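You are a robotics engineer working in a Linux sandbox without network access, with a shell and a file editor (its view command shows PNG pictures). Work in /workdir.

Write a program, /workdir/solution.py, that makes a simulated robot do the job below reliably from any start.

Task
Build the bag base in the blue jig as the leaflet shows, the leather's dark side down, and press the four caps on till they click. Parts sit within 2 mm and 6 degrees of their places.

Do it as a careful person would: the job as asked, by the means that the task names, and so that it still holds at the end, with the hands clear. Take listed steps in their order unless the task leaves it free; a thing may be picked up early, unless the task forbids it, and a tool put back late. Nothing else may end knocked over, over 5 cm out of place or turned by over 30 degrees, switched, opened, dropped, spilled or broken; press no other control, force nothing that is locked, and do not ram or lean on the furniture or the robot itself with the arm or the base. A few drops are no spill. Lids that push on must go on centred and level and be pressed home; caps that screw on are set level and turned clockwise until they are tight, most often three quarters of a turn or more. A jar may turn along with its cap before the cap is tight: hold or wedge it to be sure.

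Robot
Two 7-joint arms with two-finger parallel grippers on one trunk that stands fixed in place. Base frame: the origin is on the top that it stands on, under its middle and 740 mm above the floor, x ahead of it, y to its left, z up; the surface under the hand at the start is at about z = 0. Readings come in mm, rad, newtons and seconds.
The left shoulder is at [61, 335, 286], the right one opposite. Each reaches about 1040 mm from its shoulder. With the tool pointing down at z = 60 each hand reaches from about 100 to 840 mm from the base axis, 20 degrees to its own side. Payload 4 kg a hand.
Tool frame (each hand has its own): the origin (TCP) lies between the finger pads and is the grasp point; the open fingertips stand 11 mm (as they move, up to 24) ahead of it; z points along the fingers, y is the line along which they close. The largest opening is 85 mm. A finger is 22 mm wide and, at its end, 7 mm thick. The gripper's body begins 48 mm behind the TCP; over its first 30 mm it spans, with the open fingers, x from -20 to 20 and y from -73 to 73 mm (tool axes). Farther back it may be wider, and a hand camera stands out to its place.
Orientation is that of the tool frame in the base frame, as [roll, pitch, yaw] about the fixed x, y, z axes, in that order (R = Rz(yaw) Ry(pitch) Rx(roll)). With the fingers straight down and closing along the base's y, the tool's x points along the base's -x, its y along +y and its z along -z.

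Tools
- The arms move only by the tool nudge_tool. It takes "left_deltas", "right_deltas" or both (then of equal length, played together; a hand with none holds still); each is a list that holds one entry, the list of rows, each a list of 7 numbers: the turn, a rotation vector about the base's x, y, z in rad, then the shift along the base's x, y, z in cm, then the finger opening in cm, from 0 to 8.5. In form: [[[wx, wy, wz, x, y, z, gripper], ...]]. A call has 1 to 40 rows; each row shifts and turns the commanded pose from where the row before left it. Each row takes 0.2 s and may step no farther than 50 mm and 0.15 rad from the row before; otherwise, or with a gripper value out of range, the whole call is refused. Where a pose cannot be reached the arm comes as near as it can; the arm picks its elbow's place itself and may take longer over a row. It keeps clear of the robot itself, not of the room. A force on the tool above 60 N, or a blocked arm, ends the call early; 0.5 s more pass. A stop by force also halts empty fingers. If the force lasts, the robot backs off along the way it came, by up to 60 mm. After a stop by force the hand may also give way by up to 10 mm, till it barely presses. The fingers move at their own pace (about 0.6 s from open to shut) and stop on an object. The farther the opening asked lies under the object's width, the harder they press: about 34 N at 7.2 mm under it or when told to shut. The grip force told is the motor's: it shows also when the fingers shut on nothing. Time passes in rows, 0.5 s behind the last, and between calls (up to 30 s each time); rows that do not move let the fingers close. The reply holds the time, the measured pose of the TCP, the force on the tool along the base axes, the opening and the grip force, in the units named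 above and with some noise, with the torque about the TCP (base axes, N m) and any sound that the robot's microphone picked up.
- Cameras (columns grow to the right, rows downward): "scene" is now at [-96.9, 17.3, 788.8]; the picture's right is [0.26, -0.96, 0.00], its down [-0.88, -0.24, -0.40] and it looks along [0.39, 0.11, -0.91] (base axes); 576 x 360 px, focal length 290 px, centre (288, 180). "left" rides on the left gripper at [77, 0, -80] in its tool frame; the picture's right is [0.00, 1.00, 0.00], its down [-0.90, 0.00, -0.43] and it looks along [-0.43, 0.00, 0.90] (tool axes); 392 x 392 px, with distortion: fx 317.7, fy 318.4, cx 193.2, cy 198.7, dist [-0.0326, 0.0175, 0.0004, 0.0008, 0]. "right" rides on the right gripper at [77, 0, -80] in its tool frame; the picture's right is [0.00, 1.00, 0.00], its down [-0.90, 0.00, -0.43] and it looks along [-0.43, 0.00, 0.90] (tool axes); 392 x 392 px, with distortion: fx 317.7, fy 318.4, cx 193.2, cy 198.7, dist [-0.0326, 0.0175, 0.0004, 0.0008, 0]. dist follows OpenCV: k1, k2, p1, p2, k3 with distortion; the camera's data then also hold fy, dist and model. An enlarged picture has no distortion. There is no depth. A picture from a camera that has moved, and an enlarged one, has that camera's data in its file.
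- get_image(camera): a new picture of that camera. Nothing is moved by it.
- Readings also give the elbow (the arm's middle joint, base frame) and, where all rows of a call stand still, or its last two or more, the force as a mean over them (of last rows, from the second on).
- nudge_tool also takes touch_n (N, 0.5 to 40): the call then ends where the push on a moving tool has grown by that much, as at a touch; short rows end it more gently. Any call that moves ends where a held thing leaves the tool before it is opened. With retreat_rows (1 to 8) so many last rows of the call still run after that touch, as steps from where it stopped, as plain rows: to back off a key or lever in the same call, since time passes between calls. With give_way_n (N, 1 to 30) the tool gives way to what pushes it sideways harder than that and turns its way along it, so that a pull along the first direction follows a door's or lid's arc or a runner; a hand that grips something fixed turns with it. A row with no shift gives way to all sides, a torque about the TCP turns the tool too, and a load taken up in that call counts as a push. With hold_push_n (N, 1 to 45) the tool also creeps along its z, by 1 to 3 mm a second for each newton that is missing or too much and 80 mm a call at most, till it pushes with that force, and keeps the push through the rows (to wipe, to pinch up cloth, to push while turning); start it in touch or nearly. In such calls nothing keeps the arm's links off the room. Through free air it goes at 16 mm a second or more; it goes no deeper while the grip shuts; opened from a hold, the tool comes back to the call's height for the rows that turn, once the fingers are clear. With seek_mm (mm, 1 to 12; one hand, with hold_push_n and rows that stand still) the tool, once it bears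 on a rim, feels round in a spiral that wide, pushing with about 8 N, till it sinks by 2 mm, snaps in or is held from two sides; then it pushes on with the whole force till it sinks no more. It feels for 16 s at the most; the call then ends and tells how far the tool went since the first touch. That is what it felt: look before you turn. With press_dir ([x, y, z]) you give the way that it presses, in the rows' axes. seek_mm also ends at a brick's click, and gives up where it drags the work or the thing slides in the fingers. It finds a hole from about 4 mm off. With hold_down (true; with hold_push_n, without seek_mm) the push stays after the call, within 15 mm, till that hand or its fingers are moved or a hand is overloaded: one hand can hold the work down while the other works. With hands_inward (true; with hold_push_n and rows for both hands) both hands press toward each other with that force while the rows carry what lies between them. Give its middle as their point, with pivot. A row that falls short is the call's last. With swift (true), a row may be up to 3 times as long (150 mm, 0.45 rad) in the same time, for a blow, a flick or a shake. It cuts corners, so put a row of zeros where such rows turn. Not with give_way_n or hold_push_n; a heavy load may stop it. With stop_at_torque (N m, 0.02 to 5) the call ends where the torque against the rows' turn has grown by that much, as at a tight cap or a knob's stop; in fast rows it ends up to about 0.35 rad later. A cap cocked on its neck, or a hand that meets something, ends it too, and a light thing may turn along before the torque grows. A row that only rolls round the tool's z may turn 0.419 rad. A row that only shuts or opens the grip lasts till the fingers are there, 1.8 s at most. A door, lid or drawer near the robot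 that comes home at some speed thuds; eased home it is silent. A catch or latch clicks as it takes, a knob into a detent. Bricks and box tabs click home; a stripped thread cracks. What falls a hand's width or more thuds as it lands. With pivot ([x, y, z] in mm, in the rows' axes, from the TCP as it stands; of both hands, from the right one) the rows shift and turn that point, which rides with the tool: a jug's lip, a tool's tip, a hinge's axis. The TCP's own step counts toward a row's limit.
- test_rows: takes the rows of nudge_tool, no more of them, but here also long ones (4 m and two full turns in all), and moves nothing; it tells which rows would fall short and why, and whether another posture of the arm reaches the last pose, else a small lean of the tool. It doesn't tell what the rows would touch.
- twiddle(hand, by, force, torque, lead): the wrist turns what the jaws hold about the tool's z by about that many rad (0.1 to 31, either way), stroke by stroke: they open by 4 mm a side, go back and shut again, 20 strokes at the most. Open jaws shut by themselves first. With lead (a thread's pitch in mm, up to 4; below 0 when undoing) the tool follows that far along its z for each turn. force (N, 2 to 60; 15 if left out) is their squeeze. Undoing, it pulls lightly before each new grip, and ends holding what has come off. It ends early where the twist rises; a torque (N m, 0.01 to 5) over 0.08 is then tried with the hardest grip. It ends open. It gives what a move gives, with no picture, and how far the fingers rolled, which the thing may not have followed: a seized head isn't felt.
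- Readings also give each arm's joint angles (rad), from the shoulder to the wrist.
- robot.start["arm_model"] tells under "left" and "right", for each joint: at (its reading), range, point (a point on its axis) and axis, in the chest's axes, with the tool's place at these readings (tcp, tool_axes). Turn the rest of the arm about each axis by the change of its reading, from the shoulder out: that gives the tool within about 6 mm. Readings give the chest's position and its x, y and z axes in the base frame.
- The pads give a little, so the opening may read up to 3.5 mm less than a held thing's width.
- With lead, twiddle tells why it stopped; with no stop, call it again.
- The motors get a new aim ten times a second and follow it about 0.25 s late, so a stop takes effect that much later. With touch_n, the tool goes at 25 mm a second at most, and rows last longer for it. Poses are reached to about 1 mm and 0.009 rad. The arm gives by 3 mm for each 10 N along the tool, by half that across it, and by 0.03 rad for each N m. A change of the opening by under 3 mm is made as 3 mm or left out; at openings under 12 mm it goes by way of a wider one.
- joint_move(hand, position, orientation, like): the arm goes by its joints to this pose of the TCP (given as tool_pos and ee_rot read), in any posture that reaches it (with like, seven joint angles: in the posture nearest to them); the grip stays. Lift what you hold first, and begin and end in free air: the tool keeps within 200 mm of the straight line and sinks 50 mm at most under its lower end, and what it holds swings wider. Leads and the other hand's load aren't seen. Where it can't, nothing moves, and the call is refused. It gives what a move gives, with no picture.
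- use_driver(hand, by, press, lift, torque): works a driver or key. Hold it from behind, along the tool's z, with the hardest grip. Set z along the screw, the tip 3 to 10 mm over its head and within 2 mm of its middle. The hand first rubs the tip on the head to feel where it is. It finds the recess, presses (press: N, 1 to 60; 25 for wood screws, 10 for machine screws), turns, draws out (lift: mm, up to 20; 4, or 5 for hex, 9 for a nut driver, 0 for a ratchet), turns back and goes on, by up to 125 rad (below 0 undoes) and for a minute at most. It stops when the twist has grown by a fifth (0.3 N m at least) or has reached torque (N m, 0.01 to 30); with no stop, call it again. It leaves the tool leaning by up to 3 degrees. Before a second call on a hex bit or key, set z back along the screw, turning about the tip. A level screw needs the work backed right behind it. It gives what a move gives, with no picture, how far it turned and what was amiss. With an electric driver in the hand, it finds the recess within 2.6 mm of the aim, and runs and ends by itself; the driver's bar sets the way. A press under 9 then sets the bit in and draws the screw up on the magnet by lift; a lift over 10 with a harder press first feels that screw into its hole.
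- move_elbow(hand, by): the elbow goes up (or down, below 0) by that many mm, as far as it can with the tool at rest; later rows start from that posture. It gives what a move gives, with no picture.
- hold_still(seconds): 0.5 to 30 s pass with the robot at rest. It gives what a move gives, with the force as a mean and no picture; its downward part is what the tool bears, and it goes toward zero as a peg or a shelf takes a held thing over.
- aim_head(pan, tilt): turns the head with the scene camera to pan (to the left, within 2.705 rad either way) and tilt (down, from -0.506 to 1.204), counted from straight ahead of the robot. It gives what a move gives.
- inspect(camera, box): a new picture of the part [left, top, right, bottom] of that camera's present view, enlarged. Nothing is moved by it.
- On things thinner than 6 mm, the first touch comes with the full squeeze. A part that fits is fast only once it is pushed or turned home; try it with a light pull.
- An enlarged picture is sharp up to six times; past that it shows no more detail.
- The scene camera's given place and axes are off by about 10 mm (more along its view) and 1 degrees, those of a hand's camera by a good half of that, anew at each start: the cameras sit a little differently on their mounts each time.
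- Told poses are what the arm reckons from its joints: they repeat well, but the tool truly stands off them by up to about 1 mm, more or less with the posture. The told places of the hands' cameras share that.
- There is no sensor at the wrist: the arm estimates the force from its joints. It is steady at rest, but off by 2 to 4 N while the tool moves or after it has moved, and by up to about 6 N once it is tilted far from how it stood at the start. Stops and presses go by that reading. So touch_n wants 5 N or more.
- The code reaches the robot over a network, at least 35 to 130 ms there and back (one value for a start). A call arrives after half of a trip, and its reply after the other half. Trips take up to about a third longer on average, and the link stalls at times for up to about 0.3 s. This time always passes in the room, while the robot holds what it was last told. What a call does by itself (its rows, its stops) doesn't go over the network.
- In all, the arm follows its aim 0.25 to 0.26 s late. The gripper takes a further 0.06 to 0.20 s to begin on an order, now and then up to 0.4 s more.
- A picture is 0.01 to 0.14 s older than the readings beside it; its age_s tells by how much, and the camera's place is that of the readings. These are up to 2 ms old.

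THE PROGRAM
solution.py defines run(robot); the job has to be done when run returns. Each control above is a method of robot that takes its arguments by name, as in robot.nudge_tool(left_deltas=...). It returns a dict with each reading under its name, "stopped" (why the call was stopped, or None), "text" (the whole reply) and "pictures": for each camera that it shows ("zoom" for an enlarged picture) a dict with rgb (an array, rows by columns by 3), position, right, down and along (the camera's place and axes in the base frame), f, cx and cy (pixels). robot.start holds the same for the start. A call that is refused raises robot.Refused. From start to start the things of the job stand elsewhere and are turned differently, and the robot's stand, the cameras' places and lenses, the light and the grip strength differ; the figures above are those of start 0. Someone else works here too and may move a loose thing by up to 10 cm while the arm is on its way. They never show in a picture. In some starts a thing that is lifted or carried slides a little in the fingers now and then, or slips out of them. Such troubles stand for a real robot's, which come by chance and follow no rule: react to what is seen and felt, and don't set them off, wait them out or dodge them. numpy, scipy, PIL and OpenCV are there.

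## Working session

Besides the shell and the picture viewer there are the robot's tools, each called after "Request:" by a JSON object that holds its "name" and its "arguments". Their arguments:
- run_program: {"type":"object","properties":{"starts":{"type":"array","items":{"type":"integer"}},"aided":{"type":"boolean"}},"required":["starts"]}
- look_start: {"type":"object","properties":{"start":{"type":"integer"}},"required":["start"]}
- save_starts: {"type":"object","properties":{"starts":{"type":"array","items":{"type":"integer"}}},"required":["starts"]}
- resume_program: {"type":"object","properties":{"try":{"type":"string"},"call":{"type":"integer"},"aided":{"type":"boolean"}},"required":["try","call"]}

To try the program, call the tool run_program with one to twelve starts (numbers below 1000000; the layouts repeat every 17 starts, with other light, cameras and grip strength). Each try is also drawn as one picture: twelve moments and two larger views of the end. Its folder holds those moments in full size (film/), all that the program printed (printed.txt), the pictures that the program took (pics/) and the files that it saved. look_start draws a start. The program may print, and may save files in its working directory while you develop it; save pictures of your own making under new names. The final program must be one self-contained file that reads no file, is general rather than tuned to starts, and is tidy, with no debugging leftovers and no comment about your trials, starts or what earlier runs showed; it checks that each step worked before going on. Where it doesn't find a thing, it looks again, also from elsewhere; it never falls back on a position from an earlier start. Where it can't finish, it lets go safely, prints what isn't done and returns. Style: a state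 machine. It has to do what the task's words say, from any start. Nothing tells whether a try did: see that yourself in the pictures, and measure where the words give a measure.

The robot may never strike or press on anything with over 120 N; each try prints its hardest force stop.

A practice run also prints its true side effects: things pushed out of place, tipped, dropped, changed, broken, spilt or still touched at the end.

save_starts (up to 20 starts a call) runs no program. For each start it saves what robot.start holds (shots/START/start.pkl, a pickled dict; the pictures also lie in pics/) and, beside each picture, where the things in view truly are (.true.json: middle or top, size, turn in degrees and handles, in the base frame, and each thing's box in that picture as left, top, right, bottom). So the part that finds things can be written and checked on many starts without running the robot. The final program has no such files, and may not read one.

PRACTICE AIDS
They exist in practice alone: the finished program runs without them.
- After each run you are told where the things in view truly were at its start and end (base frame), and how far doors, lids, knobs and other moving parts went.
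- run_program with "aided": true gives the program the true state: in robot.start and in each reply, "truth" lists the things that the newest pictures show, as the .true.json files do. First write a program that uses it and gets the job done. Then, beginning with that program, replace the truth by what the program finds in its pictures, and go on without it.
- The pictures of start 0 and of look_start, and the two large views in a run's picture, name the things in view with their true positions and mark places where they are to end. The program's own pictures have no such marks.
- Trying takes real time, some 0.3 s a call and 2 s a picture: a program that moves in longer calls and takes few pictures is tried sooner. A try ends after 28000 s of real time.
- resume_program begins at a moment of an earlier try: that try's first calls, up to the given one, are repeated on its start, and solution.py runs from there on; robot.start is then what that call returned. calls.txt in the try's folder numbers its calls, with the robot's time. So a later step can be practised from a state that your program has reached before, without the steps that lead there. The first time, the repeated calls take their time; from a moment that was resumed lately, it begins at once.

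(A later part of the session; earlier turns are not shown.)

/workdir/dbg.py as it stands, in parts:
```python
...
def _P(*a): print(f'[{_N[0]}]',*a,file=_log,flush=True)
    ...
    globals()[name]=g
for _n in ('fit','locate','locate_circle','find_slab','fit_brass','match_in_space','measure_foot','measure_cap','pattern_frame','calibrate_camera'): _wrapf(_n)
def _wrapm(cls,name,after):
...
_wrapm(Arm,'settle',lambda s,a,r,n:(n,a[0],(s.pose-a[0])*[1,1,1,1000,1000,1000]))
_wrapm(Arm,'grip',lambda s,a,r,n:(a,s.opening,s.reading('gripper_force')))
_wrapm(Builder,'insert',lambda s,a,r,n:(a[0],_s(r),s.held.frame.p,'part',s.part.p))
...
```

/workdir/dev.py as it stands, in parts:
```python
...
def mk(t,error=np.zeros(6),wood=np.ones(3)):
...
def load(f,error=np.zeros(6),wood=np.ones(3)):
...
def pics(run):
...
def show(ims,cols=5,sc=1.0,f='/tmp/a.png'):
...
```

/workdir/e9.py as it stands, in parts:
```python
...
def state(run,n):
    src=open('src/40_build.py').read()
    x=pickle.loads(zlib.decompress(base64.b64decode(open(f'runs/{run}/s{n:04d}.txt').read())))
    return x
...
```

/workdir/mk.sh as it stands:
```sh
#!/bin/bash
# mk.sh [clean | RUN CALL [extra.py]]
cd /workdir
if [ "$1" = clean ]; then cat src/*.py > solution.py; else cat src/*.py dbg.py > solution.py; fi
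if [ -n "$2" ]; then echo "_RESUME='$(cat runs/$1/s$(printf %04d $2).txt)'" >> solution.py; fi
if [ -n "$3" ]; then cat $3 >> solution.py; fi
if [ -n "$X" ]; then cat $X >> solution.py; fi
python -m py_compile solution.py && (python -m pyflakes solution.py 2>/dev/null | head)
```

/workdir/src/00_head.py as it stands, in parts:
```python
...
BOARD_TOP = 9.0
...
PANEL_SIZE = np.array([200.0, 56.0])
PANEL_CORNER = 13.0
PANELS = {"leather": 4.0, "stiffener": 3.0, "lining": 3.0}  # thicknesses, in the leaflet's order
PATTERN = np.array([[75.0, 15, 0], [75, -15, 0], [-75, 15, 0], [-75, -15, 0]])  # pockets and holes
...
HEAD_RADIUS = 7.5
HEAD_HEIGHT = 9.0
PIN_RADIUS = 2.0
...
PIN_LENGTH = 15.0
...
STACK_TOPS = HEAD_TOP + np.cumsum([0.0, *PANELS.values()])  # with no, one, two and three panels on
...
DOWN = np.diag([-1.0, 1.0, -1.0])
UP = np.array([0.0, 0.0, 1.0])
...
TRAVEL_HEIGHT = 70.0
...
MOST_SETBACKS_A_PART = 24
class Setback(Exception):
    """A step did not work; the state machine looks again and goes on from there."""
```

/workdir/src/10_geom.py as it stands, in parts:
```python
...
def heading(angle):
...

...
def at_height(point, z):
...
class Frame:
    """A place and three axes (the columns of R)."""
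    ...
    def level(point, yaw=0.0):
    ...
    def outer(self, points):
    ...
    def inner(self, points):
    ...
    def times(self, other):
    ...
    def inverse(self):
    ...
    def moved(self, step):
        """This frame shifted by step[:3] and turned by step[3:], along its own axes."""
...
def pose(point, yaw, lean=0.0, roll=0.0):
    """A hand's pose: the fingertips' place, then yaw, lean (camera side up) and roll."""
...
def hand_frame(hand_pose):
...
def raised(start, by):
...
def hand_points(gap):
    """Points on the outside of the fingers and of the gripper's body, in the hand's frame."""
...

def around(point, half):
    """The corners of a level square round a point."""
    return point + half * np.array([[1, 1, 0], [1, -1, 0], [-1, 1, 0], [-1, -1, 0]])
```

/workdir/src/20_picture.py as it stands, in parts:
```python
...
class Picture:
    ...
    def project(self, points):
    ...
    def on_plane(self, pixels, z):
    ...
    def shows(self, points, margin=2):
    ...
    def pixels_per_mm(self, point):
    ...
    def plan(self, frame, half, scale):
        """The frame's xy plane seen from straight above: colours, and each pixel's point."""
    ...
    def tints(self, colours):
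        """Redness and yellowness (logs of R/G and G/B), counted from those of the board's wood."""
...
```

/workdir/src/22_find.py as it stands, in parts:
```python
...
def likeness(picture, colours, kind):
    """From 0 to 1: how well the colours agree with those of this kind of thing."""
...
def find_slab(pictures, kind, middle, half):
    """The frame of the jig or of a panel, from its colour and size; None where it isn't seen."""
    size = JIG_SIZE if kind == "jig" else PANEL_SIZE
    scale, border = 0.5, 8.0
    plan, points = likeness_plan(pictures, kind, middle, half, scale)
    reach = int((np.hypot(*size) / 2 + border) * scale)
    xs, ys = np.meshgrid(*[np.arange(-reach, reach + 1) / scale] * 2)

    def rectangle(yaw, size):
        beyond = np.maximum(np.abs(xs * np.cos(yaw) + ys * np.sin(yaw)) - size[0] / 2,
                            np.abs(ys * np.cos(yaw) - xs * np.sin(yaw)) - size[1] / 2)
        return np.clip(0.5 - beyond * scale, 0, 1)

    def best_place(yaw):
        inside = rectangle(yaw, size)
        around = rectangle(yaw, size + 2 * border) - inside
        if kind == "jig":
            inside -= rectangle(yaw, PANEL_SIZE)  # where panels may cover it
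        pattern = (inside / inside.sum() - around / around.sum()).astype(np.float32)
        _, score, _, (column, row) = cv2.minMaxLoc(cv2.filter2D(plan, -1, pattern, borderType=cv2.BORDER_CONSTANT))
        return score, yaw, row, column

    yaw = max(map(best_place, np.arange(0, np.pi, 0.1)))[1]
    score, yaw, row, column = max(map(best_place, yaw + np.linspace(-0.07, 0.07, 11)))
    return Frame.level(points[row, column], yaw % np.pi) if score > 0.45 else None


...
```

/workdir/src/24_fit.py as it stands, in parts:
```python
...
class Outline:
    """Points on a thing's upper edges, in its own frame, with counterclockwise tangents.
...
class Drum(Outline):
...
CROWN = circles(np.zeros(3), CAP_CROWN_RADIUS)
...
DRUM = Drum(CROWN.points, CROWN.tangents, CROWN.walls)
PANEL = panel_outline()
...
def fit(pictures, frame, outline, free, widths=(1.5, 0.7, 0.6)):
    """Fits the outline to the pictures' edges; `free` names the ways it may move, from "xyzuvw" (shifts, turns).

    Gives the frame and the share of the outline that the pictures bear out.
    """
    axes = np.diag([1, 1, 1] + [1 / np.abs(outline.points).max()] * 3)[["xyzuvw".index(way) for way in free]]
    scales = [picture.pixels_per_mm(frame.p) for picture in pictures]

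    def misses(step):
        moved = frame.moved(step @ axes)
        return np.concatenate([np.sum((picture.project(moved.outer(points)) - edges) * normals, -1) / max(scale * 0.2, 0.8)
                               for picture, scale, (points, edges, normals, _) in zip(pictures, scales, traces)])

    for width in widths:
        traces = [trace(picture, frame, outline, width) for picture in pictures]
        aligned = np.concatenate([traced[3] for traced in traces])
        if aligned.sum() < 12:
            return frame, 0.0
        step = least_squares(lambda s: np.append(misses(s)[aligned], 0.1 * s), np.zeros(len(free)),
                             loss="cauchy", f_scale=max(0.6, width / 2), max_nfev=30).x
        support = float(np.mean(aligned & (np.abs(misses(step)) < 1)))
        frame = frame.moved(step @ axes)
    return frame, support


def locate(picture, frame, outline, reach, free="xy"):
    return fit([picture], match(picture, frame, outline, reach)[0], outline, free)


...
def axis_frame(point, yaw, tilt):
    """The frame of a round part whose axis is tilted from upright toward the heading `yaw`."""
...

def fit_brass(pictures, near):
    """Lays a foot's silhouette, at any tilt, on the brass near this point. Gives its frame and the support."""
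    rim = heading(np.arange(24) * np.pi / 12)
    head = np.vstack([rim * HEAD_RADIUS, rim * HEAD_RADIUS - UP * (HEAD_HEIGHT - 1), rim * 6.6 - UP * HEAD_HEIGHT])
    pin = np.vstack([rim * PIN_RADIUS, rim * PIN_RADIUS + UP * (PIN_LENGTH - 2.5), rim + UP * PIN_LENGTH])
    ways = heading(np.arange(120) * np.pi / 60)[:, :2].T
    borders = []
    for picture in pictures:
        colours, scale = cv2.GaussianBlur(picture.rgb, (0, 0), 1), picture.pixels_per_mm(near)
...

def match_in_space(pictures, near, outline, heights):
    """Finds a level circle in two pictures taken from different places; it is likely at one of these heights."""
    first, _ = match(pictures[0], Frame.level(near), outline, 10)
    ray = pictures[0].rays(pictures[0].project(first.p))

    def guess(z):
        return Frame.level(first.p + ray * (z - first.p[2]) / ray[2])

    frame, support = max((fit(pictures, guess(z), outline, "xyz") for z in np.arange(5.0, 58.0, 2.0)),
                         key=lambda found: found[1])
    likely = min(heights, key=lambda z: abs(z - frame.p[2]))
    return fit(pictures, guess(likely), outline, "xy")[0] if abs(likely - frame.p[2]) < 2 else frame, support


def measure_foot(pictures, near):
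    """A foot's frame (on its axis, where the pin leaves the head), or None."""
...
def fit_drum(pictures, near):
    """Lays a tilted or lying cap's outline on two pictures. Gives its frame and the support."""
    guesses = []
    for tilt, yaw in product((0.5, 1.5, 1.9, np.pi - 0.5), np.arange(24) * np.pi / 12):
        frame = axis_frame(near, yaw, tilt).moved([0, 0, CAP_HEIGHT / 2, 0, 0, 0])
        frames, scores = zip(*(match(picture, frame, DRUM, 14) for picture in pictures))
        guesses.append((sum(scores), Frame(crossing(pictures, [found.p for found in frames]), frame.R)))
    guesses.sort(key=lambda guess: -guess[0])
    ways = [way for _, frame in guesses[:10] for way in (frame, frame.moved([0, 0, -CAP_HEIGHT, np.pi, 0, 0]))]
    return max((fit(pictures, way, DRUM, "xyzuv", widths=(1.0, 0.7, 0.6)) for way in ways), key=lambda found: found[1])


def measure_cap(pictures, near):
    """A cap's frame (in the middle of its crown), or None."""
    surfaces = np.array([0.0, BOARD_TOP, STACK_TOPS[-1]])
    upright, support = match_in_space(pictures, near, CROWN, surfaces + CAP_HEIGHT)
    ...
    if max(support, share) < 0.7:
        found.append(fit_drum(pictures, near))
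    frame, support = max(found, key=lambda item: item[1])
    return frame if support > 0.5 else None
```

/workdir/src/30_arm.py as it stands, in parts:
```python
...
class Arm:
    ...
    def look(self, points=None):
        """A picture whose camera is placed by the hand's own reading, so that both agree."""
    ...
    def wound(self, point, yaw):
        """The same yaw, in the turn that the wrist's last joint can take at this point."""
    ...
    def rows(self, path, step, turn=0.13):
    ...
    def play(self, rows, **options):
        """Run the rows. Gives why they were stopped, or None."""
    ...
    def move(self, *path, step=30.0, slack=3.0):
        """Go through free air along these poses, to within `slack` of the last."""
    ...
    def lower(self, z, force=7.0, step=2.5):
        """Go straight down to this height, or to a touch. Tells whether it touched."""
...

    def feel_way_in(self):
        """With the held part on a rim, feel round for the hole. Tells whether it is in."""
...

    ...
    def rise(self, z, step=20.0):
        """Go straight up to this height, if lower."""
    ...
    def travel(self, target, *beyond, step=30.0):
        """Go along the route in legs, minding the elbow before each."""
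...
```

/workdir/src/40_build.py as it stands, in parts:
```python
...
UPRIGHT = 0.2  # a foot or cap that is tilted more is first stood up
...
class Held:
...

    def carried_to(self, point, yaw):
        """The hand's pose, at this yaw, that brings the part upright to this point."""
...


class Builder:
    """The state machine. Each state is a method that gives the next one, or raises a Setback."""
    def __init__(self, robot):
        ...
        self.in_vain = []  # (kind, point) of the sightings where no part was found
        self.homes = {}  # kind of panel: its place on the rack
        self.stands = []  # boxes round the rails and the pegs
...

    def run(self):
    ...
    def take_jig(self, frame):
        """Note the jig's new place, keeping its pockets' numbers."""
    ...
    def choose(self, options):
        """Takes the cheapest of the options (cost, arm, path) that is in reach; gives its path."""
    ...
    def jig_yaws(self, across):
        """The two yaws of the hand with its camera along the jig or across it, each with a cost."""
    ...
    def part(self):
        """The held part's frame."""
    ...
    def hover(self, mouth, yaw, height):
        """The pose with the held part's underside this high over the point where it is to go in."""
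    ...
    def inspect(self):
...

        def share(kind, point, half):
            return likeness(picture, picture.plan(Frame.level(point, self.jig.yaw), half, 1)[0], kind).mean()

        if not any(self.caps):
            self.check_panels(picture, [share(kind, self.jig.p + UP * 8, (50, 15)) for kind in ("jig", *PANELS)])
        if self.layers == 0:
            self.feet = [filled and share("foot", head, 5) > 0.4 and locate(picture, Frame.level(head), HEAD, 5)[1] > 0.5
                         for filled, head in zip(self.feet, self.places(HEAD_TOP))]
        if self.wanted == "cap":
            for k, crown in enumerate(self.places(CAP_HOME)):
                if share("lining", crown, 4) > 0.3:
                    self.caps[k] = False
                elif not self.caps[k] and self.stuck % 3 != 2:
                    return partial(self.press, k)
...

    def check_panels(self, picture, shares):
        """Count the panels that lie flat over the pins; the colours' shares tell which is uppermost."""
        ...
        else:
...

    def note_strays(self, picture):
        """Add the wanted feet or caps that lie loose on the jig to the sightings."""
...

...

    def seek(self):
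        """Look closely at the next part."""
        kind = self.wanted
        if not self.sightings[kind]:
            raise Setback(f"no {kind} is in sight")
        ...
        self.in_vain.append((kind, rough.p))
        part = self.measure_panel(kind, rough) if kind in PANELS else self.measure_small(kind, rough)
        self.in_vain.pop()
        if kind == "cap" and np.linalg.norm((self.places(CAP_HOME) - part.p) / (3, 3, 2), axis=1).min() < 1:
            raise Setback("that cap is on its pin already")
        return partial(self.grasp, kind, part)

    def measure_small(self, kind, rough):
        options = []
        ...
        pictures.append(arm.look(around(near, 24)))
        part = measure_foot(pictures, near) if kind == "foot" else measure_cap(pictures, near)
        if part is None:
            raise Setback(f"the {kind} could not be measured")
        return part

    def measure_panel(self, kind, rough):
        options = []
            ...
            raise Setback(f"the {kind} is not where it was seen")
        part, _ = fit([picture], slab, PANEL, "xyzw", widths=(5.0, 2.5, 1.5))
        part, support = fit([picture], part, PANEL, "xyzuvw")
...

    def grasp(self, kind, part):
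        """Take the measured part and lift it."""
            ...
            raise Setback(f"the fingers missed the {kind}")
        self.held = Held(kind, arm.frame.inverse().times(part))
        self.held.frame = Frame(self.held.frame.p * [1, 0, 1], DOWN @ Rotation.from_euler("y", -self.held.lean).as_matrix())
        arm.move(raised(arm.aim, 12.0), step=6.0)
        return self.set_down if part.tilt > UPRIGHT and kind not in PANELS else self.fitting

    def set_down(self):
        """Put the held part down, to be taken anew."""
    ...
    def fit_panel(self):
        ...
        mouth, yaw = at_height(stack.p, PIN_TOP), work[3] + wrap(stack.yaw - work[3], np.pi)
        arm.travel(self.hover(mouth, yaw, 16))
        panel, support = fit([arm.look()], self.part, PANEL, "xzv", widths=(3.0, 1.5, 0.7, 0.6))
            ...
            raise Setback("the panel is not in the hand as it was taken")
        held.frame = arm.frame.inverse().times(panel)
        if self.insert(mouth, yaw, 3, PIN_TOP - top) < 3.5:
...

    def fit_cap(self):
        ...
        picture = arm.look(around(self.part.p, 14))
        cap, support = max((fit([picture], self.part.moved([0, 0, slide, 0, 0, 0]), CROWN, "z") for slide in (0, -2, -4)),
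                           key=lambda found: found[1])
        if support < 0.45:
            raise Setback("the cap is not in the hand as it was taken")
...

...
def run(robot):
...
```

View /tmp/a.png

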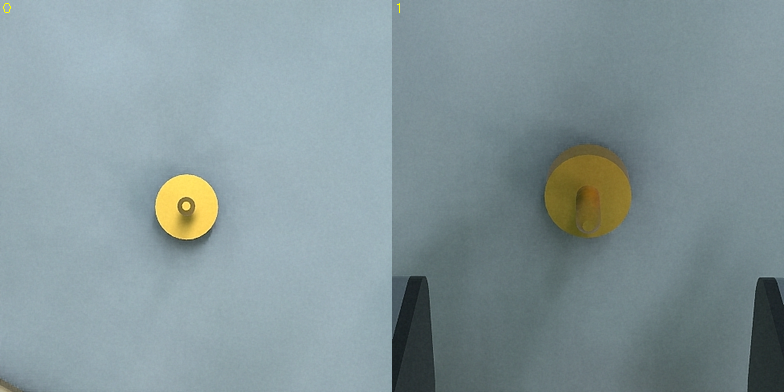

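```bash
cd /workdir; python - <<'E'
s=open('e9.py').read()
i=s.index("            r=[fit(")
s=s[:i]+'''            out=[]
            for free in ('xyzvw','xyzuvw'):
                r=[fit([p],part.moved([0,0,dz+pitch*off,0,pitch,0]),PANEL,free) for dz in (0,-3) for pitch in (0,.06,-.06)]
                f,s=max(r,key=lambda v:v[1]); d=part.inverse().times(f)
                out.append('%s %s z%.1f %.2f (%d)'%(d.p.round(1),np.degrees(Rotation.from_matrix(d.R).as_rotvec()).round(1),f.p[2],s,sum(v[1]>s-.03 for v in r)))
            print(run[9:],n,'%.0f'%off,*out,L[i-1].split('truth')[-1][:32].split('(')[1] if 'truth' in L[i-1] else '',sep=' | ')
'''
open('e9b.py','w').write(s)
E
python e9b.py | sed 's/  */ /g'| cut -c1-200
```

```text
1 | 327 | -1 | [0.3 0. 0. ] [0. 0.3 0.1] z67.0 0.93 (4) | [0.3 0.1 0.1] [-0.3 0.3 0.1] z67.1 0.95 (3) | 220,-48,64 y-90 t0)
1 | 359 | -73 | [0.1 0.5 0.3] [0. 0.1 0.4] z66.3 0.84 (3) | [0. 0.6 0.3] [-0.4 0.1 0.4] z66.3 0.84 (1) | 220,-49,64 y-89 t0)
1 | 391 | -28 | [ 0.5 0. -1.8] [0. 2.5 0.1] z64.0 0.96 (3) | [ 0.5 0.1 -1.8] [-0.2 2.5 0.1] z64.0 0.96 (3) | 220,-48,62 y-89 t2)
10 | 261 | 0 | [ 0. -0.1 -0.5] [-0. 0.1 -0.2] z66.3 0.87 (6) | [ 0. -0.1 -0.5] [-0.1 0.1 -0.2] z66.3 0.89 (6) | 223,53,64 y-90 t0)
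10 | 298 | 73 | [ 0.1 -0.3 0.6] [0. 0.3 0.2] z66.7 0.96 (4) | [ 0.1 -0.3 0.5] [0.4 0.3 0.3] z66.7 0.95 (4) | 219,52,64 y-90 t0)
10 | 329 | -0 | [-0.1 0. 0.3] [ 0. -0. -0.] z65.8 0.97 (6) | [-0.1 -0.1 0.2] [ 0.8 -0. -0. ] z65.8 0.97 (6) | 218,52,64 y-90 t0)
11 | 496 | -0 | [-0.6 0.3 -0.1] [-0. -0.4 -0. ] z66.8 0.89 (5) | [-0.6 0.2 -0.1] [ 0.2 -0.4 -0. ] z66.8 0.90 (4) | 222,-46,64 y-90 t0)
11 | 533 | 28 | [-1.2 0.4 1.1] [ 0. -0.2 -0.3] z67.0 0.82 (2) | [-1.2 0.3 1.1] [ 0.2 -0.2 -0.3] z67.0 0.81 (2) | 222,-47,65 y-90 t0)
11 | 567 | -0 | [-0.1 0.2 0.4] [-0. -0.3 0. ] z66.2 0.90 (6) | [-0.1 0.1 0.1] [ 0.7 -0.1 0. ] z66.0 0.86 (5) | 222,-46,64 y-90 t0)
13 | 240 | 0 | [ 0.2 -0.2 0.3] [ 0. 0.2 -0.1] z67.5 0.96 (5) | [ 0.2 -0.2 0.3] [-0.1 0.2 -0.1] z67.4 0.96 (5) | 218,52,65 y-90 t0)
13 | 290 | 73 | [-0.3 -1.1 0.7] [ 0. -1.1 0.6] z66.5 0.83 (3) | [-0.5 -1.3 0.7] [ 0.7 -1.2 0.6] z66.5 0.84 (3) | 218,50,61 y-90 t2)
13 | 322 | -0 | [-0.1 -0.2 0.6] [-0. -0. -0.1] z66.4 0.92 (6) | [-0.1 0. 0.6] [-1.1 0. -0.1] z66.4 0.96 (6) | 219,52,64 y-90 t0)
14 | 291 | -0 | [ 0.2 -0.1 -3.1] [ 0. 0.1 -0.1] z63.4 0.86 (2) | [ 0.2 -0.1 -3.1] [-0.4 0.1 -0.1] z63.4 0.86 (2) | 220,53,61 y-90 t0)
14 | 331 | 72 | [-0.5 -0.4 1. ] [-0. 0.6 0.5] z66.8 0.94 (6) | [-0.5 -0.4 1. ] [-0.1 0.6 0.5] z66.8 0.94 (5) | 219,52,65 y-89 t0)
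14 | 367 | 0 | [-0.1 0.2 0.5] [ 0. -0.2 0. ] z65.9 0.91 (6) | [-0.1 0.2 0.5] [ 0.4 -0.2 0. ] z65.8 0.91 (6) | 219,51,64 y-90 t0)
15 | 255 | 0 | [-0.2 0. 0.1] [ 0. 0. -0.1] z67.4 0.93 (5) | [-0.2 0.1 0.1] [-0.5 0. -0.1] z67.4 0.92 (5) | 220,51,65 y-90 t0)
15 | 293 | 73 | [-0.3 0.5 0.4] [-0. 0.1 -0.5] z65.9 0.93 (3) | [-0.3 0.5 0.4] [ 0.1 0.1 -0.5] z65.9 0.93 (3) | 220,52,64 y-91 t0)
15 | 324 | -0 | [-0.2 -0.1 0.3] [-0. -0. -0.2] z65.6 0.92 (4) | [-0.2 -0.2 0.3] [ 0.6 -0. -0.2] z65.6 0.94 (5) | 220,51,64 y-91 t0)
3 | 300 | -0 | [ 0.4 -0. -0.1] [-0. 0.3 0. ] z66.5 0.81 (6) | [ 0.4 0. -0.1] [-0.2 0.3 0. ] z66.5 0.82 (6) | 220,55,64 y-90 t0)
3 | 409 | 73 | [-0.4 0.4 0.2] [ 0. 0.3 -0.3] z65.9 0.95 (6) | [-0.4 0.3 0.2] [ 0.4 0.3 -0.3] z65.9 0.95 (6) | 221,54,64 y-90 t0)
3 | 440 | -1 | [ 0.1 -0.1 0.3] [ 0. 0.1 -0.2] z66.7 0.93 (5) | [ 0.1 -0.1 0.3] [ 0.3 0.1 -0.2] z66.7 0.93 (5) | 222,54,64 y-90 t0)
4 | 254 | 0 | [-0.3 -0.2 -0.1] [ 0. 0.1 -0.3] z66.4 0.95 (6) | [-0.3 -0. -0.1] [-0.9 0.1 -0.3] z66.3 0.94 (6) | 219,53,64 y-90 t0)
4 | 290 | 73 | [0. 0.1 1. ] [ 0. 0.2 -0.1] z66.2 0.96 (5) | [0.1 0. 1. ] [ 0.5 0.2 -0. ] z66.2 0.97 (5) | 221,52,64 y-91 t0)
4 | 322 | -0 | [-0.1 0.2 1. ] [-0. -0.7 0. ] z66.5 0.94 (6) | [-0.1 0.1 0.9] [ 0.6 -0.7 0. ] z66.5 0.95 (6) | 221,51,64 y-90 t0)
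5 | 334 | -0 | [0.1 0.1 0.1] [ 0. 0.1 -0. ] z67.5 0.89 (5) | [0.1 0.1 0.1] [ 0. 0.1 -0. ] z67.5 0.89 (5) | 222,-46,65 y-90 t0)
5 | 366 | -73 | [-1.6 0.2 2.2] [-0. -0.6 -0. ] z69.7 0.63 (1) | [-1.1 0.1 2. ] [ 1.4 -0.6 -0.1] z69.5 0.65 (3) | 221,-46,66 y-90 t0)
5 | 381 | -70 | [ 2.8 -0.4 -2.2] [-0. -0.3 -0.4] z64.2 0.83 (2) | [ 2.8 -0.5 -2.2] [ 0.1 -0.3 -0.4] z64.2 0.82 (1) | 221,-44,62 y-90 t1)
5 | 402 | -66 | [ 4.7 0.4 -3.3] [ 0. -0.7 -0.1] z62.9 0.82 (3) | [ 6. 0.3 -3.2] [ 0.7 -1.5 0.1] z63.0 0.83 (2) | 218,-41,59 y-90 t0)
5 | 433 | -28 | [ 0.3 0. -3.1] [-0. 4.5 -0.1] z63.2 0.92 (3) | [ 0.3 0. -3.1] [-0.3 4.5 -0. ] z63.2 0.93 (3) | 218,-48,61 y-90 t4)
5 | 449 | -29 | [-0.2 0.1 -4.7] [-0. -0.1 0. ] z61.4 0.97 (3) | [-0.2 0.1 -4.8] [ 0.2 -0.1 0. ] z61.4 0.96 (3) | 218,-49,60 y-90 t1)
6 | 240 | 1 | [ 0.2 0.1 -0.3] [ 0. -0. 0.3] z66.3 0.84 (3) | [ 0.2 -0.1 -0.1] [ 1.4 -0.1 0.3] z66.5 0.86 (2) | 218,51,64 y-90 t2)
6 | 278 | 73 | [-0.2 0.1 0.5] [-0. 0.2 0.1] z66.2 0.93 (5) | [-0.2 0. 0.5] [0.2 0.2 0.1] z66.2 0.93 (5) | 221,53,65 y-90 t0)
6 | 312 | -0 | [-0.2 0.2 0.2] [-0. -0.1 0. ] z65.9 0.94 (4) | [-0.2 0.1 0.2] [ 0.7 -0.1 -0. ] z65.9 0.95 (5) | 220,51,64 y-90 t0)
7 | 313 | -0 | [ 0. -0.5 -0.4] [-0. 0.2 0.1] z66.5 0.83 (4) | [ 0. -0.5 -0.4] [-0.2 0.2 0.1] z66.4 0.84 (5) | 218,53,64 y-89 t0)
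7 | 350 | 73 | [ 0.1 -0.5 0.7] [-0. 0.3 0.5] z66.4 0.99 (6) | [ 0.1 -0.5 0.7] [0.3 0.3 0.5] z66.4 0.99 (6) | 218,53,64 y-89 t0)
7 | 380 | 0 | [0.2 0.1 0.2] [-0. 0.1 -0. ] z65.1 0.96 (5) | [0.2 0.1 0.2] [-0.2 0.1 -0. ] z65.2 0.96 (6) | 220,52,63 y-89 t0)
```

```bash
cd /workdir; python -c "
from dev import *
ims={}
for run,n,kind in (('028_start5',366,'stiffener'),('028_start13',290,'stiffener'),('028_start1',359,'stiffener'),('028_start11',533,'stiffener'),('028_start6',240,'leather'),('028_start7',313,'leather')):
    t,e,w=pickle.load(open(f'runs/{run}/p{n:04d}.pkl','rb')); p=mk(t,e,w)
    ims[n]=np.vstack([p.rgb,np.dstack([likeness(p,cv2.GaussianBlur(p.rgb,(0,0),1),kind)*255]*3)])
show(ims,cols=6,sc=0.65)"
```

```text
(no output)
```

View /tmp/a.png

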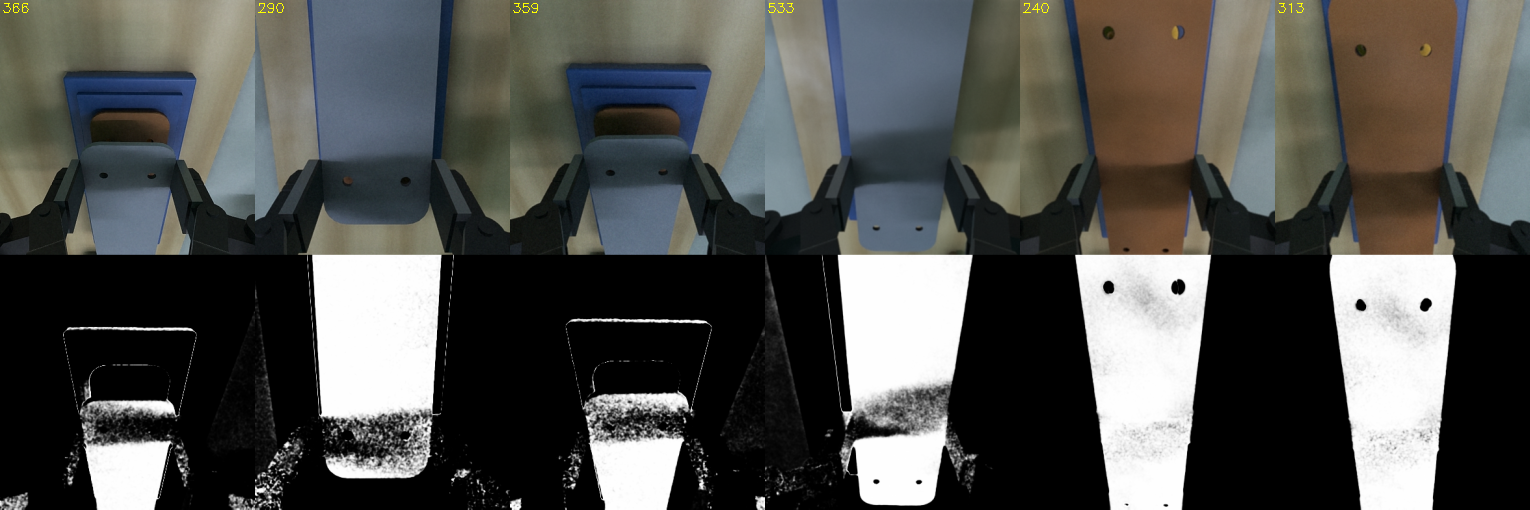

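```bash
cd /workdir; python - <<'E'
s=open('e9.py').read()
i=s.index("            r=[fit(")
s=s[:i]+'''            out=[]
            PB=Outline(PANEL.points,PANEL.tangents*np.where(PANEL.walls,1,-1)[:,None],PANEL.walls|True)
            for O in (PANEL,PB):
                r=[fit([p],part.moved([0,0,dz+pitch*off,0,pitch,0]),O,'xyzvw') for dz in (0,-3) for pitch in (0,.06,-.06)]
                f,s=max(r,key=lambda v:v[1]); d=part.inverse().times(f)
                out.append('%s %s z%.1f %.2f (%s)'%(d.p.round(1),np.degrees(Rotation.from_matrix(d.R).as_rotvec()).round(1)[1:],f.p[2],s,' '.join('%.0f'%v[0].p[2] for v in r if v[1]>s-.04)))
            if abs(off)>20: print(run[9:],n,'%.0f'%off,*out,L[i-1].split('truth')[-1][:32].split('(')[1] if 'truth' in L[i-1] else '',sep=' | ')
'''
open('e9b.py','w').write(s)
E
python e9b.py | sed 's/  */ /g'| cut -c1-200; python -c "
from dev import *
t,e,w=pickle.load(open('runs/028_start5/p0366.pkl','rb')); p=mk(t,e,w)
t,e,w=pickle.load(open('runs/028_start13/p0290.pkl','rb')); q=mk(t,e,w)
show([p.rgb[190:392,100:300]*1.6,q.rgb[190:392,100:300]*1.6],2,3)"
```

```text
1 | 359 | -73 | [0.1 0.5 0.3] [0.1 0.4] z66.3 0.84 (66 66 66) | [0.2 0.5 0.3] [0.1 0.3] z66.3 0.81 (66 66) | 220,-49,64 y-89 t0)
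1 | 391 | -28 | [ 0.5 0. -1.8] [2.5 0.1] z64.0 0.96 (64 64 64) | [ 0.6 0. -1.8] [2.5 0.1] z64.0 0.98 (64 64 64) | 220,-48,62 y-89 t2)
10 | 298 | 73 | [ 0.1 -0.3 0.6] [0.3 0.2] z66.7 0.96 (67 67 67 67) | [ 0.1 -0.3 0.6] [0.3 0.2] z66.7 0.98 (67 67 67 67 67 67) | 219,52,64 y-90 t0)
11 | 533 | 28 | [-1.2 0.4 1.1] [-0.2 -0.3] z67.0 0.82 (67 67) | [0.1 0.3 1. ] [ 0.1 -0.3] z66.9 0.81 (67 67 67 67) | 222,-47,65 y-90 t0)
13 | 290 | 73 | [-0.3 -1.1 0.7] [-1.1 0.6] z66.5 0.83 (67 66 63) | [-0.3 -1.1 0.7] [-1.1 0.6] z66.5 0.89 (67 67) | 218,50,61 y-90 t2)
14 | 331 | 72 | [-0.5 -0.4 1. ] [0.6 0.5] z66.8 0.94 (67 67 67 67 67 67) | [-0.4 -0.4 1. ] [0.7 0.5] z66.8 0.99 (67 67 67 67 67 67) | 219,52,65 y-89 t0)
15 | 293 | 73 | [-0.3 0.5 0.4] [ 0.1 -0.5] z65.9 0.93 (66 66 66) | [-0.3 0.5 0.4] [ 0.2 -0.5] z65.9 0.98 (66 66 66 66 66) | 220,52,64 y-91 t0)
3 | 409 | 73 | [-0.4 0.4 0.2] [ 0.3 -0.3] z65.9 0.95 (66 66 66 66 66 66) | [-0.3 0.4 0.2] [ 0.3 -0.3] z65.9 0.99 (66 66 66 66 66 66) | 221,54,64 y-90 t0)
4 | 290 | 73 | [0. 0.1 1. ] [ 0.2 -0.1] z66.2 0.96 (66 66 66 66 66) | [0.1 0.1 1. ] [ 0.3 -0. ] z66.3 0.98 (66 66 66 66 66) | 221,52,64 y-91 t0)
5 | 366 | -73 | [-1.6 0.2 2.2] [-0.6 -0. ] z69.7 0.63 (70) | [-3.8 0.1 2.7] [ 0.4 -0.1] z70.2 0.67 (70) | 221,-46,66 y-90 t0)
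5 | 381 | -70 | [ 2.8 -0.4 -2.2] [-0.3 -0.4] z64.2 0.83 (64 64) | [ 2.9 -0.4 -2.1] [-0.2 -0.4] z64.2 0.78 (64 64 64) | 221,-44,62 y-90 t1)
5 | 402 | -66 | [ 4.7 0.4 -3.3] [-0.7 -0.1] z62.9 0.82 (63 63 63) | [ 4.5 0.4 -3.3] [-0.3 -0.1] z62.8 0.82 (63 63 69 63 63) | 218,-41,59 y-90 t0)
5 | 433 | -28 | [ 0.3 0. -3.1] [ 4.5 -0.1] z63.2 0.92 (63 63 63) | [ 0.4 0. -3.1] [ 4.5 -0.1] z63.2 0.94 (63 63) | 218,-48,61 y-90 t4)
5 | 449 | -29 | [-0.2 0.1 -4.7] [-0.1 0. ] z61.4 0.97 (61 61 61) | [-0.1 0.1 -4.7] [-0.1 0. ] z61.4 0.97 (61 61 61) | 218,-49,60 y-90 t1)
6 | 278 | 73 | [-0.2 0.1 0.5] [0.2 0.1] z66.2 0.93 (66 66 66 66 66) | [-0.2 0.1 0.5] [0.2 0.1] z66.2 0.99 (66 66 66 66 66 66) | 221,53,65 y-90 t0)
7 | 350 | 73 | [ 0.1 -0.5 0.7] [0.3 0.5] z66.4 0.99 (66 66 66 66 66 66) | [ 0.2 -0.5 0.7] [0.4 0.5] z66.4 0.99 (66 66 66 66 66 66) | 218,53,64 y-89 t0)
```

View /tmp/a.png

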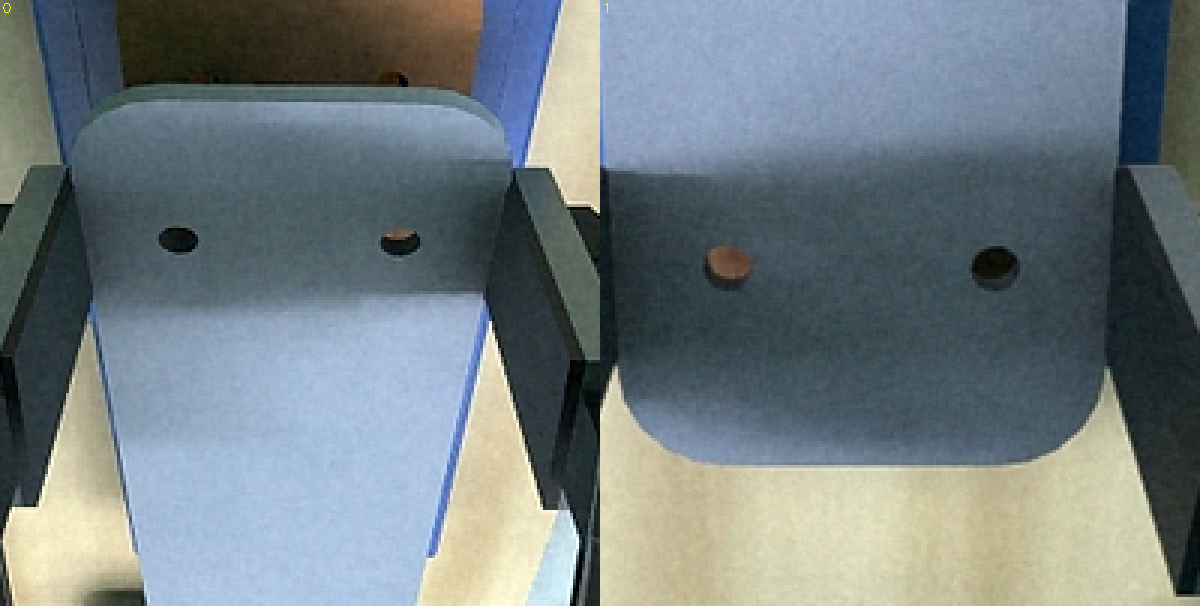

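```bash
cd /workdir; cp -r src src_bak4; python - <<'E'
s=open('src/24_fit.py').read()
i=s.index('def fit_brass'); j=s.index('def match_in_space')
s=s[:i]+'''def border_of(picture, mask, near, reach):
    """Pixels along the outer borders of the mask's patches that lie within reach of this point, or None."""
    scale = picture.pixels_per_mm(near)
    lines = [line[:, 0] for line in cv2.findContours(np.uint8(mask), cv2.RETR_EXTERNAL, cv2.CHAIN_APPROX_NONE)[0]
             if cv2.contourArea(line) > (reach * scale) ** 2 / 40
             and np.linalg.norm(line[:, 0].mean(0) - picture.project(near)) < reach * scale]
    if not lines:
        return None
    border = np.vstack(lines)
    return border[::len(border) // 70 + 1]


def outside(picture, border, frame, shapes):
    """How far (mm) each of the border's pixels lies outside the silhouette of these convex shapes."""
    ways = heading(np.arange(360) * np.pi / 180)[:, :2].T
    beyond = [np.max(border @ ways - np.max(picture.project(frame.outer(shape)) @ ways, axis=0), axis=1)
              for shape in shapes]
    return np.min(beyond, axis=0) / picture.pixels_per_mm(frame.p)


def fit_brass(pictures, near):
    """Lays a foot's silhouette, at any tilt, on the brass near this point. Gives its frame and the support."""
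    rim = heading(np.arange(24) * np.pi / 12)
    head = np.vstack([rim * HEAD_RADIUS, rim * HEAD_RADIUS - UP * (HEAD_HEIGHT - 1), rim * 6.6 - UP * HEAD_HEIGHT])
    pin = np.vstack([rim * PIN_RADIUS, rim * PIN_RADIUS + UP * (PIN_LENGTH - 2.5), rim + UP * PIN_LENGTH])
    borders = []
    for picture in pictures:
        colours = cv2.GaussianBlur(picture.rgb, (0, 0), 1)
        brass, yellow = likeness(picture, colours, "foot") > 0.5, picture.tints(colours)[1]
        close = cv2.distanceTransform(np.uint8(~brass), cv2.DIST_L2, 3) < 4 * picture.pixels_per_mm(near)
        mirroring = close & (yellow > np.median(yellow) + 0.5)  # faces that mirror what the foot lies on
        borders.append(border_of(picture, brass | mirroring, near, 18))
        if borders[-1] is None:
            return None, 0.0

    def misses(x):
        frame = axis_frame(x[:3], x[3], x[4])
        return np.concatenate([outside(*view, frame, (head, pin)) for view in zip(pictures, borders)])

    starts = [(yaw, np.pi / 2) for yaw in np.arange(8) * np.pi / 4] + [(0.0, 0.1)]
    most = np.array([np.inf] * 4 + [2.1])  # a foot cannot stand on its pin
    best = min((least_squares(misses, [*near, *start], bounds=(-most, most), loss="soft_l1", f_scale=0.4, max_nfev=25,
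                              x_scale=[1, 1, 1, 0.1, 0.1]) for start in starts), key=lambda found: found.cost)
    return axis_frame(best.x[:3], *best.x[3:]), float(np.mean(np.abs(best.fun) < 0.7))


def tilted_guesses(picture, kind, slab):
    """Frames of a panel, rolled this way or that, whose silhouettes lie on its colour in the picture."""
    mask = np.uint8(likeness(picture, cv2.GaussianBlur(picture.rgb, (0, 0), 1), kind) > 0.4)
    border = border_of(picture, cv2.morphologyEx(mask, cv2.MORPH_OPEN, np.ones((5, 5))), slab.p, 100)
    if border is None:
        return []
    border = border[picture.shows(picture.on_plane(border, slab.p[2]), 4)]
    rim = heading(np.arange(24) * np.pi / 12 + 0.01)
    face = rim * PANEL_CORNER + np.sign(rim) * [*(PANEL_SIZE / 2 - PANEL_CORNER), 0]
    body = np.vstack([face, face - UP * PANELS[kind]])
    return [slab.moved(least_squares(lambda step: outside(picture, border, slab.moved(step), [body]),
                                     [0, 0, 10, roll, 0, 0], loss="soft_l1", x_scale=[1, 1, 1, 0.04, 0.01, 0.01],
                                     max_nfev=30).x) for roll in (0.0, 0.5, -0.5, 1.0, -1.0)]


def best_supported(fits):
    return max(fits, key=lambda found: found[1])


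def measure_panel(picture, kind, slab):
    """A loose panel's frame (in the middle of its upper face), or None."""
    flat, _ = fit([picture], slab, PANEL, "xyzw", widths=(5.0, 2.5, 1.5))
    found = [fit([picture], flat, PANEL, "xyzuvw")]
    if found[0][1] < 0.85:
        found += [fit([picture], guess, PANEL, "xyzuvw") for guess in tilted_guesses(picture, kind, slab)]
    frame, support = best_supported(found)
    return frame if support > 0.5 else None


'''+s[j:]
s=s.replace('''    frame, support = max((fit(pictures, guess(z), outline, "xyz") for z in np.arange(5.0, 58.0, 2.0)),
                         key=lambda found: found[1])
''','''    frame, support = best_supported(fit(pictures, guess(z), outline, "xyz") for z in np.arange(5.0, 58.0, 2.0))
''')
s=s.replace('''    return max((fit(pictures, way, DRUM, "xyzuv", widths=(1.0, 0.7, 0.6)) for way in ways), key=lambda found: found[1])
''','''    return best_supported(fit(pictures, way, DRUM, "xyzuv", widths=(1.0, 0.7, 0.6)) for way in ways)
''')
s=s.replace("    frame, support = max(found, key=lambda item: item[1])\n","    frame, support = best_supported(found)\n")
# move best_supported up, behind fit
b='''def best_supported(fits):
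    return max(fits, key=lambda found: found[1])


'''
s=s.replace(b,'').replace('def locate(picture',b+'def locate(picture',1)
s=s.replace('''        return np.concatenate([np.sum((picture.project(moved.outer(points)) - edges) * normals, -1) / max(scale * 0.2, 0.8)
                               for picture, scale, (points, edges, normals, _) in zip(pictures, scales, traces)])
''','''        return np.concatenate([np.sum((picture.project(moved.outer(points)) - edges) * normals, -1) / slack
                               for picture, slack, (points, edges, normals, _) in zip(pictures, slacks, traces)])
''').replace("    scales = [picture.pixels_per_mm(frame.p) for picture in pictures]\n","    slacks = [max(0.2 * picture.pixels_per_mm(frame.p), 0.8) for picture in pictures]\n")
open('src/24_fit.py','w').write(s)

s=open('src/22_find.py').read()
s=s.replace('if score > 0.45 else None','if score > (0.45 if kind == "jig" else 0.25) else None')
open('src/22_find.py','w').write(s)

s=open('src/10_geom.py').read()
s=s.replace('''def around(point''','''def lift_over(points, boxes):
    """How far the points have to rise to pass over the boxes that they are above or close to."""
    lift = 0.0
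    for top, half in boxes:
        local = top.inner(points)
        lift = max(lift, -local[(np.abs(local[:, :2]) - half).max(1) < 4, 2].min(initial=0.0))
    return lift


def around(point''')
open('src/10_geom.py','w').write(s)

s=open('src/40_build.py').read()
old=s[s.index("        def share(kind, point, half):"):s.index("        if self.layers == 0:\n            self.feet = [filled")]
s=s.replace(old,'''        def share(kind, point, half):
            colours, points = picture.plan(Frame.level(point, self.jig.yaw), half, 1)
            return np.mean(likeness(picture, colours, kind) * picture.shows(points))

        if not any(self.caps):
            seen = [kind for kind in PANELS if share(kind, self.jig.p + UP * 8, PANEL_SIZE / 2) > 0.08]
            self.layers = list(PANELS).index(seen[-1]) + 1 if seen else 0
            if seen and not self.seated(picture):
                self.layers -= 1
                slab = find_slab([picture], seen[-1], self.jig.p, 200.0)
                self.sightings[seen[-1]] = self.sightings[seen[-1]] or [slab or self.jig]
                return partial(self.seek, seen[-1])
''')
old=s[s.index("    def check_panels"):s.index("    def note_strays")]
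s=s.replace(old,'''    def seated(self, picture):
        """Whether the uppermost panel lies flat over the four pins."""
        flat = Frame.level(at_height(self.jig.p, STACK_TOPS[self.layers]), self.jig.yaw)
        panel, _ = locate(picture, flat, PANEL, 7, "xyw")
        panel, support = fit([picture], panel, PANEL, "xyzvw")
        if not all(self.feet) or support < 0.5 or np.any(np.abs(panel.outer(PATTERN) - flat.outer(PATTERN)) > (5, 5, 3)):
            return False
        self.take_jig(panel)
        return True

''')
s=s.replace('''    def seek(self):
        """Look closely at the next part."""
        kind = self.wanted
''','''    def seek(self, kind=None):
        """Look closely at the next part, or at a panel that is in the way."""
        kind = kind or self.wanted
''')
s=s.replace('''        part = self.measure_panel(kind, rough) if kind in PANELS else self.measure_small(kind, rough)
        self.in_vain.pop()
''','''        part = self.view_panel(kind, rough) if kind in PANELS else self.view_small(kind, rough)
        if part is None:
            raise Setback(f"the {kind} could not be measured")
        self.in_vain.pop()
''')
s=s.replace('''            raise Setback("that cap is on its pin already")
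''','''            raise Setback("that cap is on its pin already")
        if kind in PANELS and abs(part.R[2, 1]) > (0.08 if self.stuck % 3 == 2 else 0.2):
            return partial(self.flatten, part)
''')
s=s.replace("def measure_small(","def view_small(").replace("def measure_panel(","def view_panel(")
s=s.replace('''        part = measure_foot(pictures, near) if kind == "foot" else measure_cap(pictures, near)
        if part is None:
            raise Setback(f"the {kind} could not be measured")
        return part
''','''        return measure_foot(pictures, near) if kind == "foot" else measure_cap(pictures, near)
''')
old=s[s.index('''        part, _ = fit([picture], slab, PANEL, "xyzw"'''):s.index("    def grasp(self")]
s=s.replace(old,'''        part = measure_panel(picture, kind, slab)
        return Frame.level(part.p, part.yaw) if part and part.tilt < 0.03 else part

    def flatten(self, panel):
        """Push a panel that leans on something by its upper edge, downhill, so that it comes to lie flat."""
        uphill = panel.R[:, 1] * np.sign(panel.R[2, 1])
        yaw = np.arctan2(-uphill[1], -uphill[0])
        points, boxes, options = hand_points(0.0), self.boxes(), []
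        for offset in (0.0, 30.0, -30.0):
            edge = panel.outer([offset, 0, 0]) + uphill * PANEL_SIZE[1] / 2
            path = []
            for gone in np.arange(-24.0, 110.0, 4.0):
                tips = at_height(edge + gone * heading(yaw), BOARD_TOP)
                path.append(tips + UP * (lift_over(hand_frame(pose(tips, yaw)).outer(points), boxes) + 1.5))
                if gone > 20 and path[-4][2] < BOARD_TOP + 2:
                    break
            cost = abs(offset) / 30 + max(0.0, max(point[2] for point in path[:6]) - edge[2] + 4)
            options += [(cost, arm, [pose(point, arm.wound(edge, yaw + turn)) for point in path])
                        for arm in self.arms for turn in (0.0, np.pi)]
        first, *push = self.choose(options)
        arm = self.arm
        arm.gap = 0.0
        arm.travel(pose(at_height(first, TRAVEL_HEIGHT + 10), first[3]))
        arm.lower(first[2])
        arm.shove(*push)
        arm.move(pose(arm.aim[:3] - 3 * heading(yaw), *arm.aim[3:]), slack=6.0)
        arm.rise(TRAVEL_HEIGHT + 10)
        self.stuck += 1
        return self.survey

''')
s=s.replace('''        self.held = Held(kind, arm.frame.inverse().times(part))
        self.held.frame = Frame(self.held.frame.p * [1, 0, 1], DOWN @ Rotation.from_euler("y", -self.held.lean).as_matrix())
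        arm.move(raised(arm.aim, 12.0), step=6.0)
        return self.set_down if part.tilt > UPRIGHT and kind not in PANELS else self.fitting
''','''        self.held = Held(kind, arm.frame.inverse().times(part))
        self.held.centre()
        self.homes.setdefault(kind, part)
        arm.move(raised(arm.aim, 12.0), step=6.0)
        return self.fitting if kind == self.wanted and (kind in PANELS or part.tilt < UPRIGHT) else self.set_down
''')
s=s.replace('''    def carried_to(self''','''    def centre(self):
        """The fingers, as they shut, draw the part to their middle and set it square to their pads."""
        self.frame = Frame(self.frame.p * [1, 0, 1], DOWN @ Rotation.from_euler("y", -self.lean).as_matrix())

    def carried_to(self''')
old=s[s.index("        arm.travel(self.hover(mouth, yaw, 16))"):s.index("        held.frame = arm.frame.inverse().times(panel)")]
s=s.replace(old,'''        arm.travel(self.hover(mouth, yaw, 68))  # from this height its edges show against the board
        picture, grip = arm.look(), held.frame.inverse().p[0]
        slid = [self.part.moved([0, 0, slide + pitch * grip, 0, pitch, 0])
                for slide, pitch in product((0, -3), (0, 0.06, -0.06, 0.14, -0.14))]
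        panel, support = best_supported(fit([picture], guess, PANEL, "xyzvw") for guess in slid)
        if support < 0.55:
            raise Setback("the panel is not in the hand as it was taken")
''')
s=s.replace('''        cap, support = max((fit([picture], self.part.moved([0, 0, slide, 0, 0, 0]), CROWN, "z") for slide in (0, -2, -4)),
                           key=lambda found: found[1])
''','''        slid = [self.part.moved([0, 0, slide, 0, 0, 0]) for slide in (0, -2, -4)]
        cap, support = best_supported(fit([picture], guess, CROWN, "z") for guess in slid)
''')
s=s.replace('''        self.homes = {}  # kind of panel: its place on the rack''','''        self.homes = {}  # kind: where the first one was taken from''')
open('src/40_build.py','w').write(s)

s=open('src/30_arm.py').read()
s=s.replace('''    def feel_way_in''','''    def shove(self, *path):
        """Go slowly along these poses, pushing what is light and stopping at what is not."""
        self.play(self.rows(path, 5.0), touch_n=9.0)
        self.aim = self.pose

    def feel_way_in''')
open('src/30_arm.py','w').write(s)
s=open('dbg.py').read()
s=s.replace("'measure_cap',","'measure_cap','measure_panel','best_supported',")
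s=s.replace("_wrapm(Arm,'grip'","_wrapm(Arm,'shove',lambda s,a,r,n:(a[-1],s.pose,s.reply['stopped']))\n_wrapm(Arm,'grip'")
open('dbg.py','w').write(s)
E
./mk.sh; python -c "
from dev import *
import time
P=pics('028_start12')
p=P[285]; t=time.time()
sl=find_slab([p],'leather',np.array([220,3,28.]),200.); print(sl)
for g in tilted_guesses(p,'leather',sl):
    f,s=fit([p],g,PANEL,'xyzuvw'); print(g.p,np.degrees([g.yaw,g.tilt]),f.p,np.degrees([f.yaw,f.tilt]),s)
print(time.time()-t)
P=pics('028_start11'); t=time.time()
for a,b in ((263,266),):
    f,s=fit_brass([P[a],P[b]],np.array([228,-32,33.])); print(f.p,np.degrees([f.yaw,f.tilt]),s,time.time()-t)
"
```

```text
Frame(p=array([248.,   9.,  28.]), R=array([[ 0.11, -0.99,  0.  ],
       [ 0.99,  0.11,  0.  ],
       [ 0.  ,  0.  ,  1.  ]]))
[245.56  -2.2   40.82] [90.22 37.59] [244.22  -1.25  42.9 ] [89.72 34.89] 0.9631578947368421
[245.76  -1.52  40.56] [89.95 37.38] [244.22  -1.26  42.9 ] [89.72 34.89] 0.9631578947368421
[245.7   -1.89  40.63] [90.09 37.44] [244.23  -1.25  42.89] [89.72 34.89] 0.9578947368421052
[245.73  -1.63  40.62] [89.97 37.39] [244.22  -1.25  42.89] [89.72 34.88] 0.968421052631579
[225.58   0.8   62.09] [88.77 99.56] [221.12  -2.26  69.5 ] [ 90.23 103.07] 0.5229885057471264
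0.2657299041748047
[227.61 -31.87  35.39] [-42.33  95.54] 0.9307692307692308 0.30614471435546875
```

```bash
cd /workdir; cat > h_drop.py <<'E'

MOST_SETBACKS=60; MOST_SETBACKS_A_PART=8
_fp=Builder.fit_panel; _drops={}; _rng=[None]
def _fit_panel(self):
    kind=self.held.kind
    if _rng[0] is None: _rng[0]=np.random.default_rng(int(abs(self.jig.p[0]*1000)))
    if _drops.get(kind,0)<2:
        _drops[kind]=_drops.get(kind,0)+1; r=_rng[0]
        d,s,z=r.uniform(-15,75),r.uniform(-70,150),r.uniform(75,120)
        yaw=self.jig_yaws(False)[0][1]
        _P('DROP',kind,'d %.0f s %.0f z %.0f'%(d,s,z))
        self.arm.travel(self.held.carried_to(at_height(self.jig.p+[d,s,0],z),yaw))
        self.arm.grip(66.0); self.stuck=0
        raise Setback('forced drop')
    return _fp(self)
_fit_panel.__name__='fit_panel'; Builder.fit_panel=_fit_panel
E
X=h_drop.py ./mk.sh
```

```text
(no output)
```

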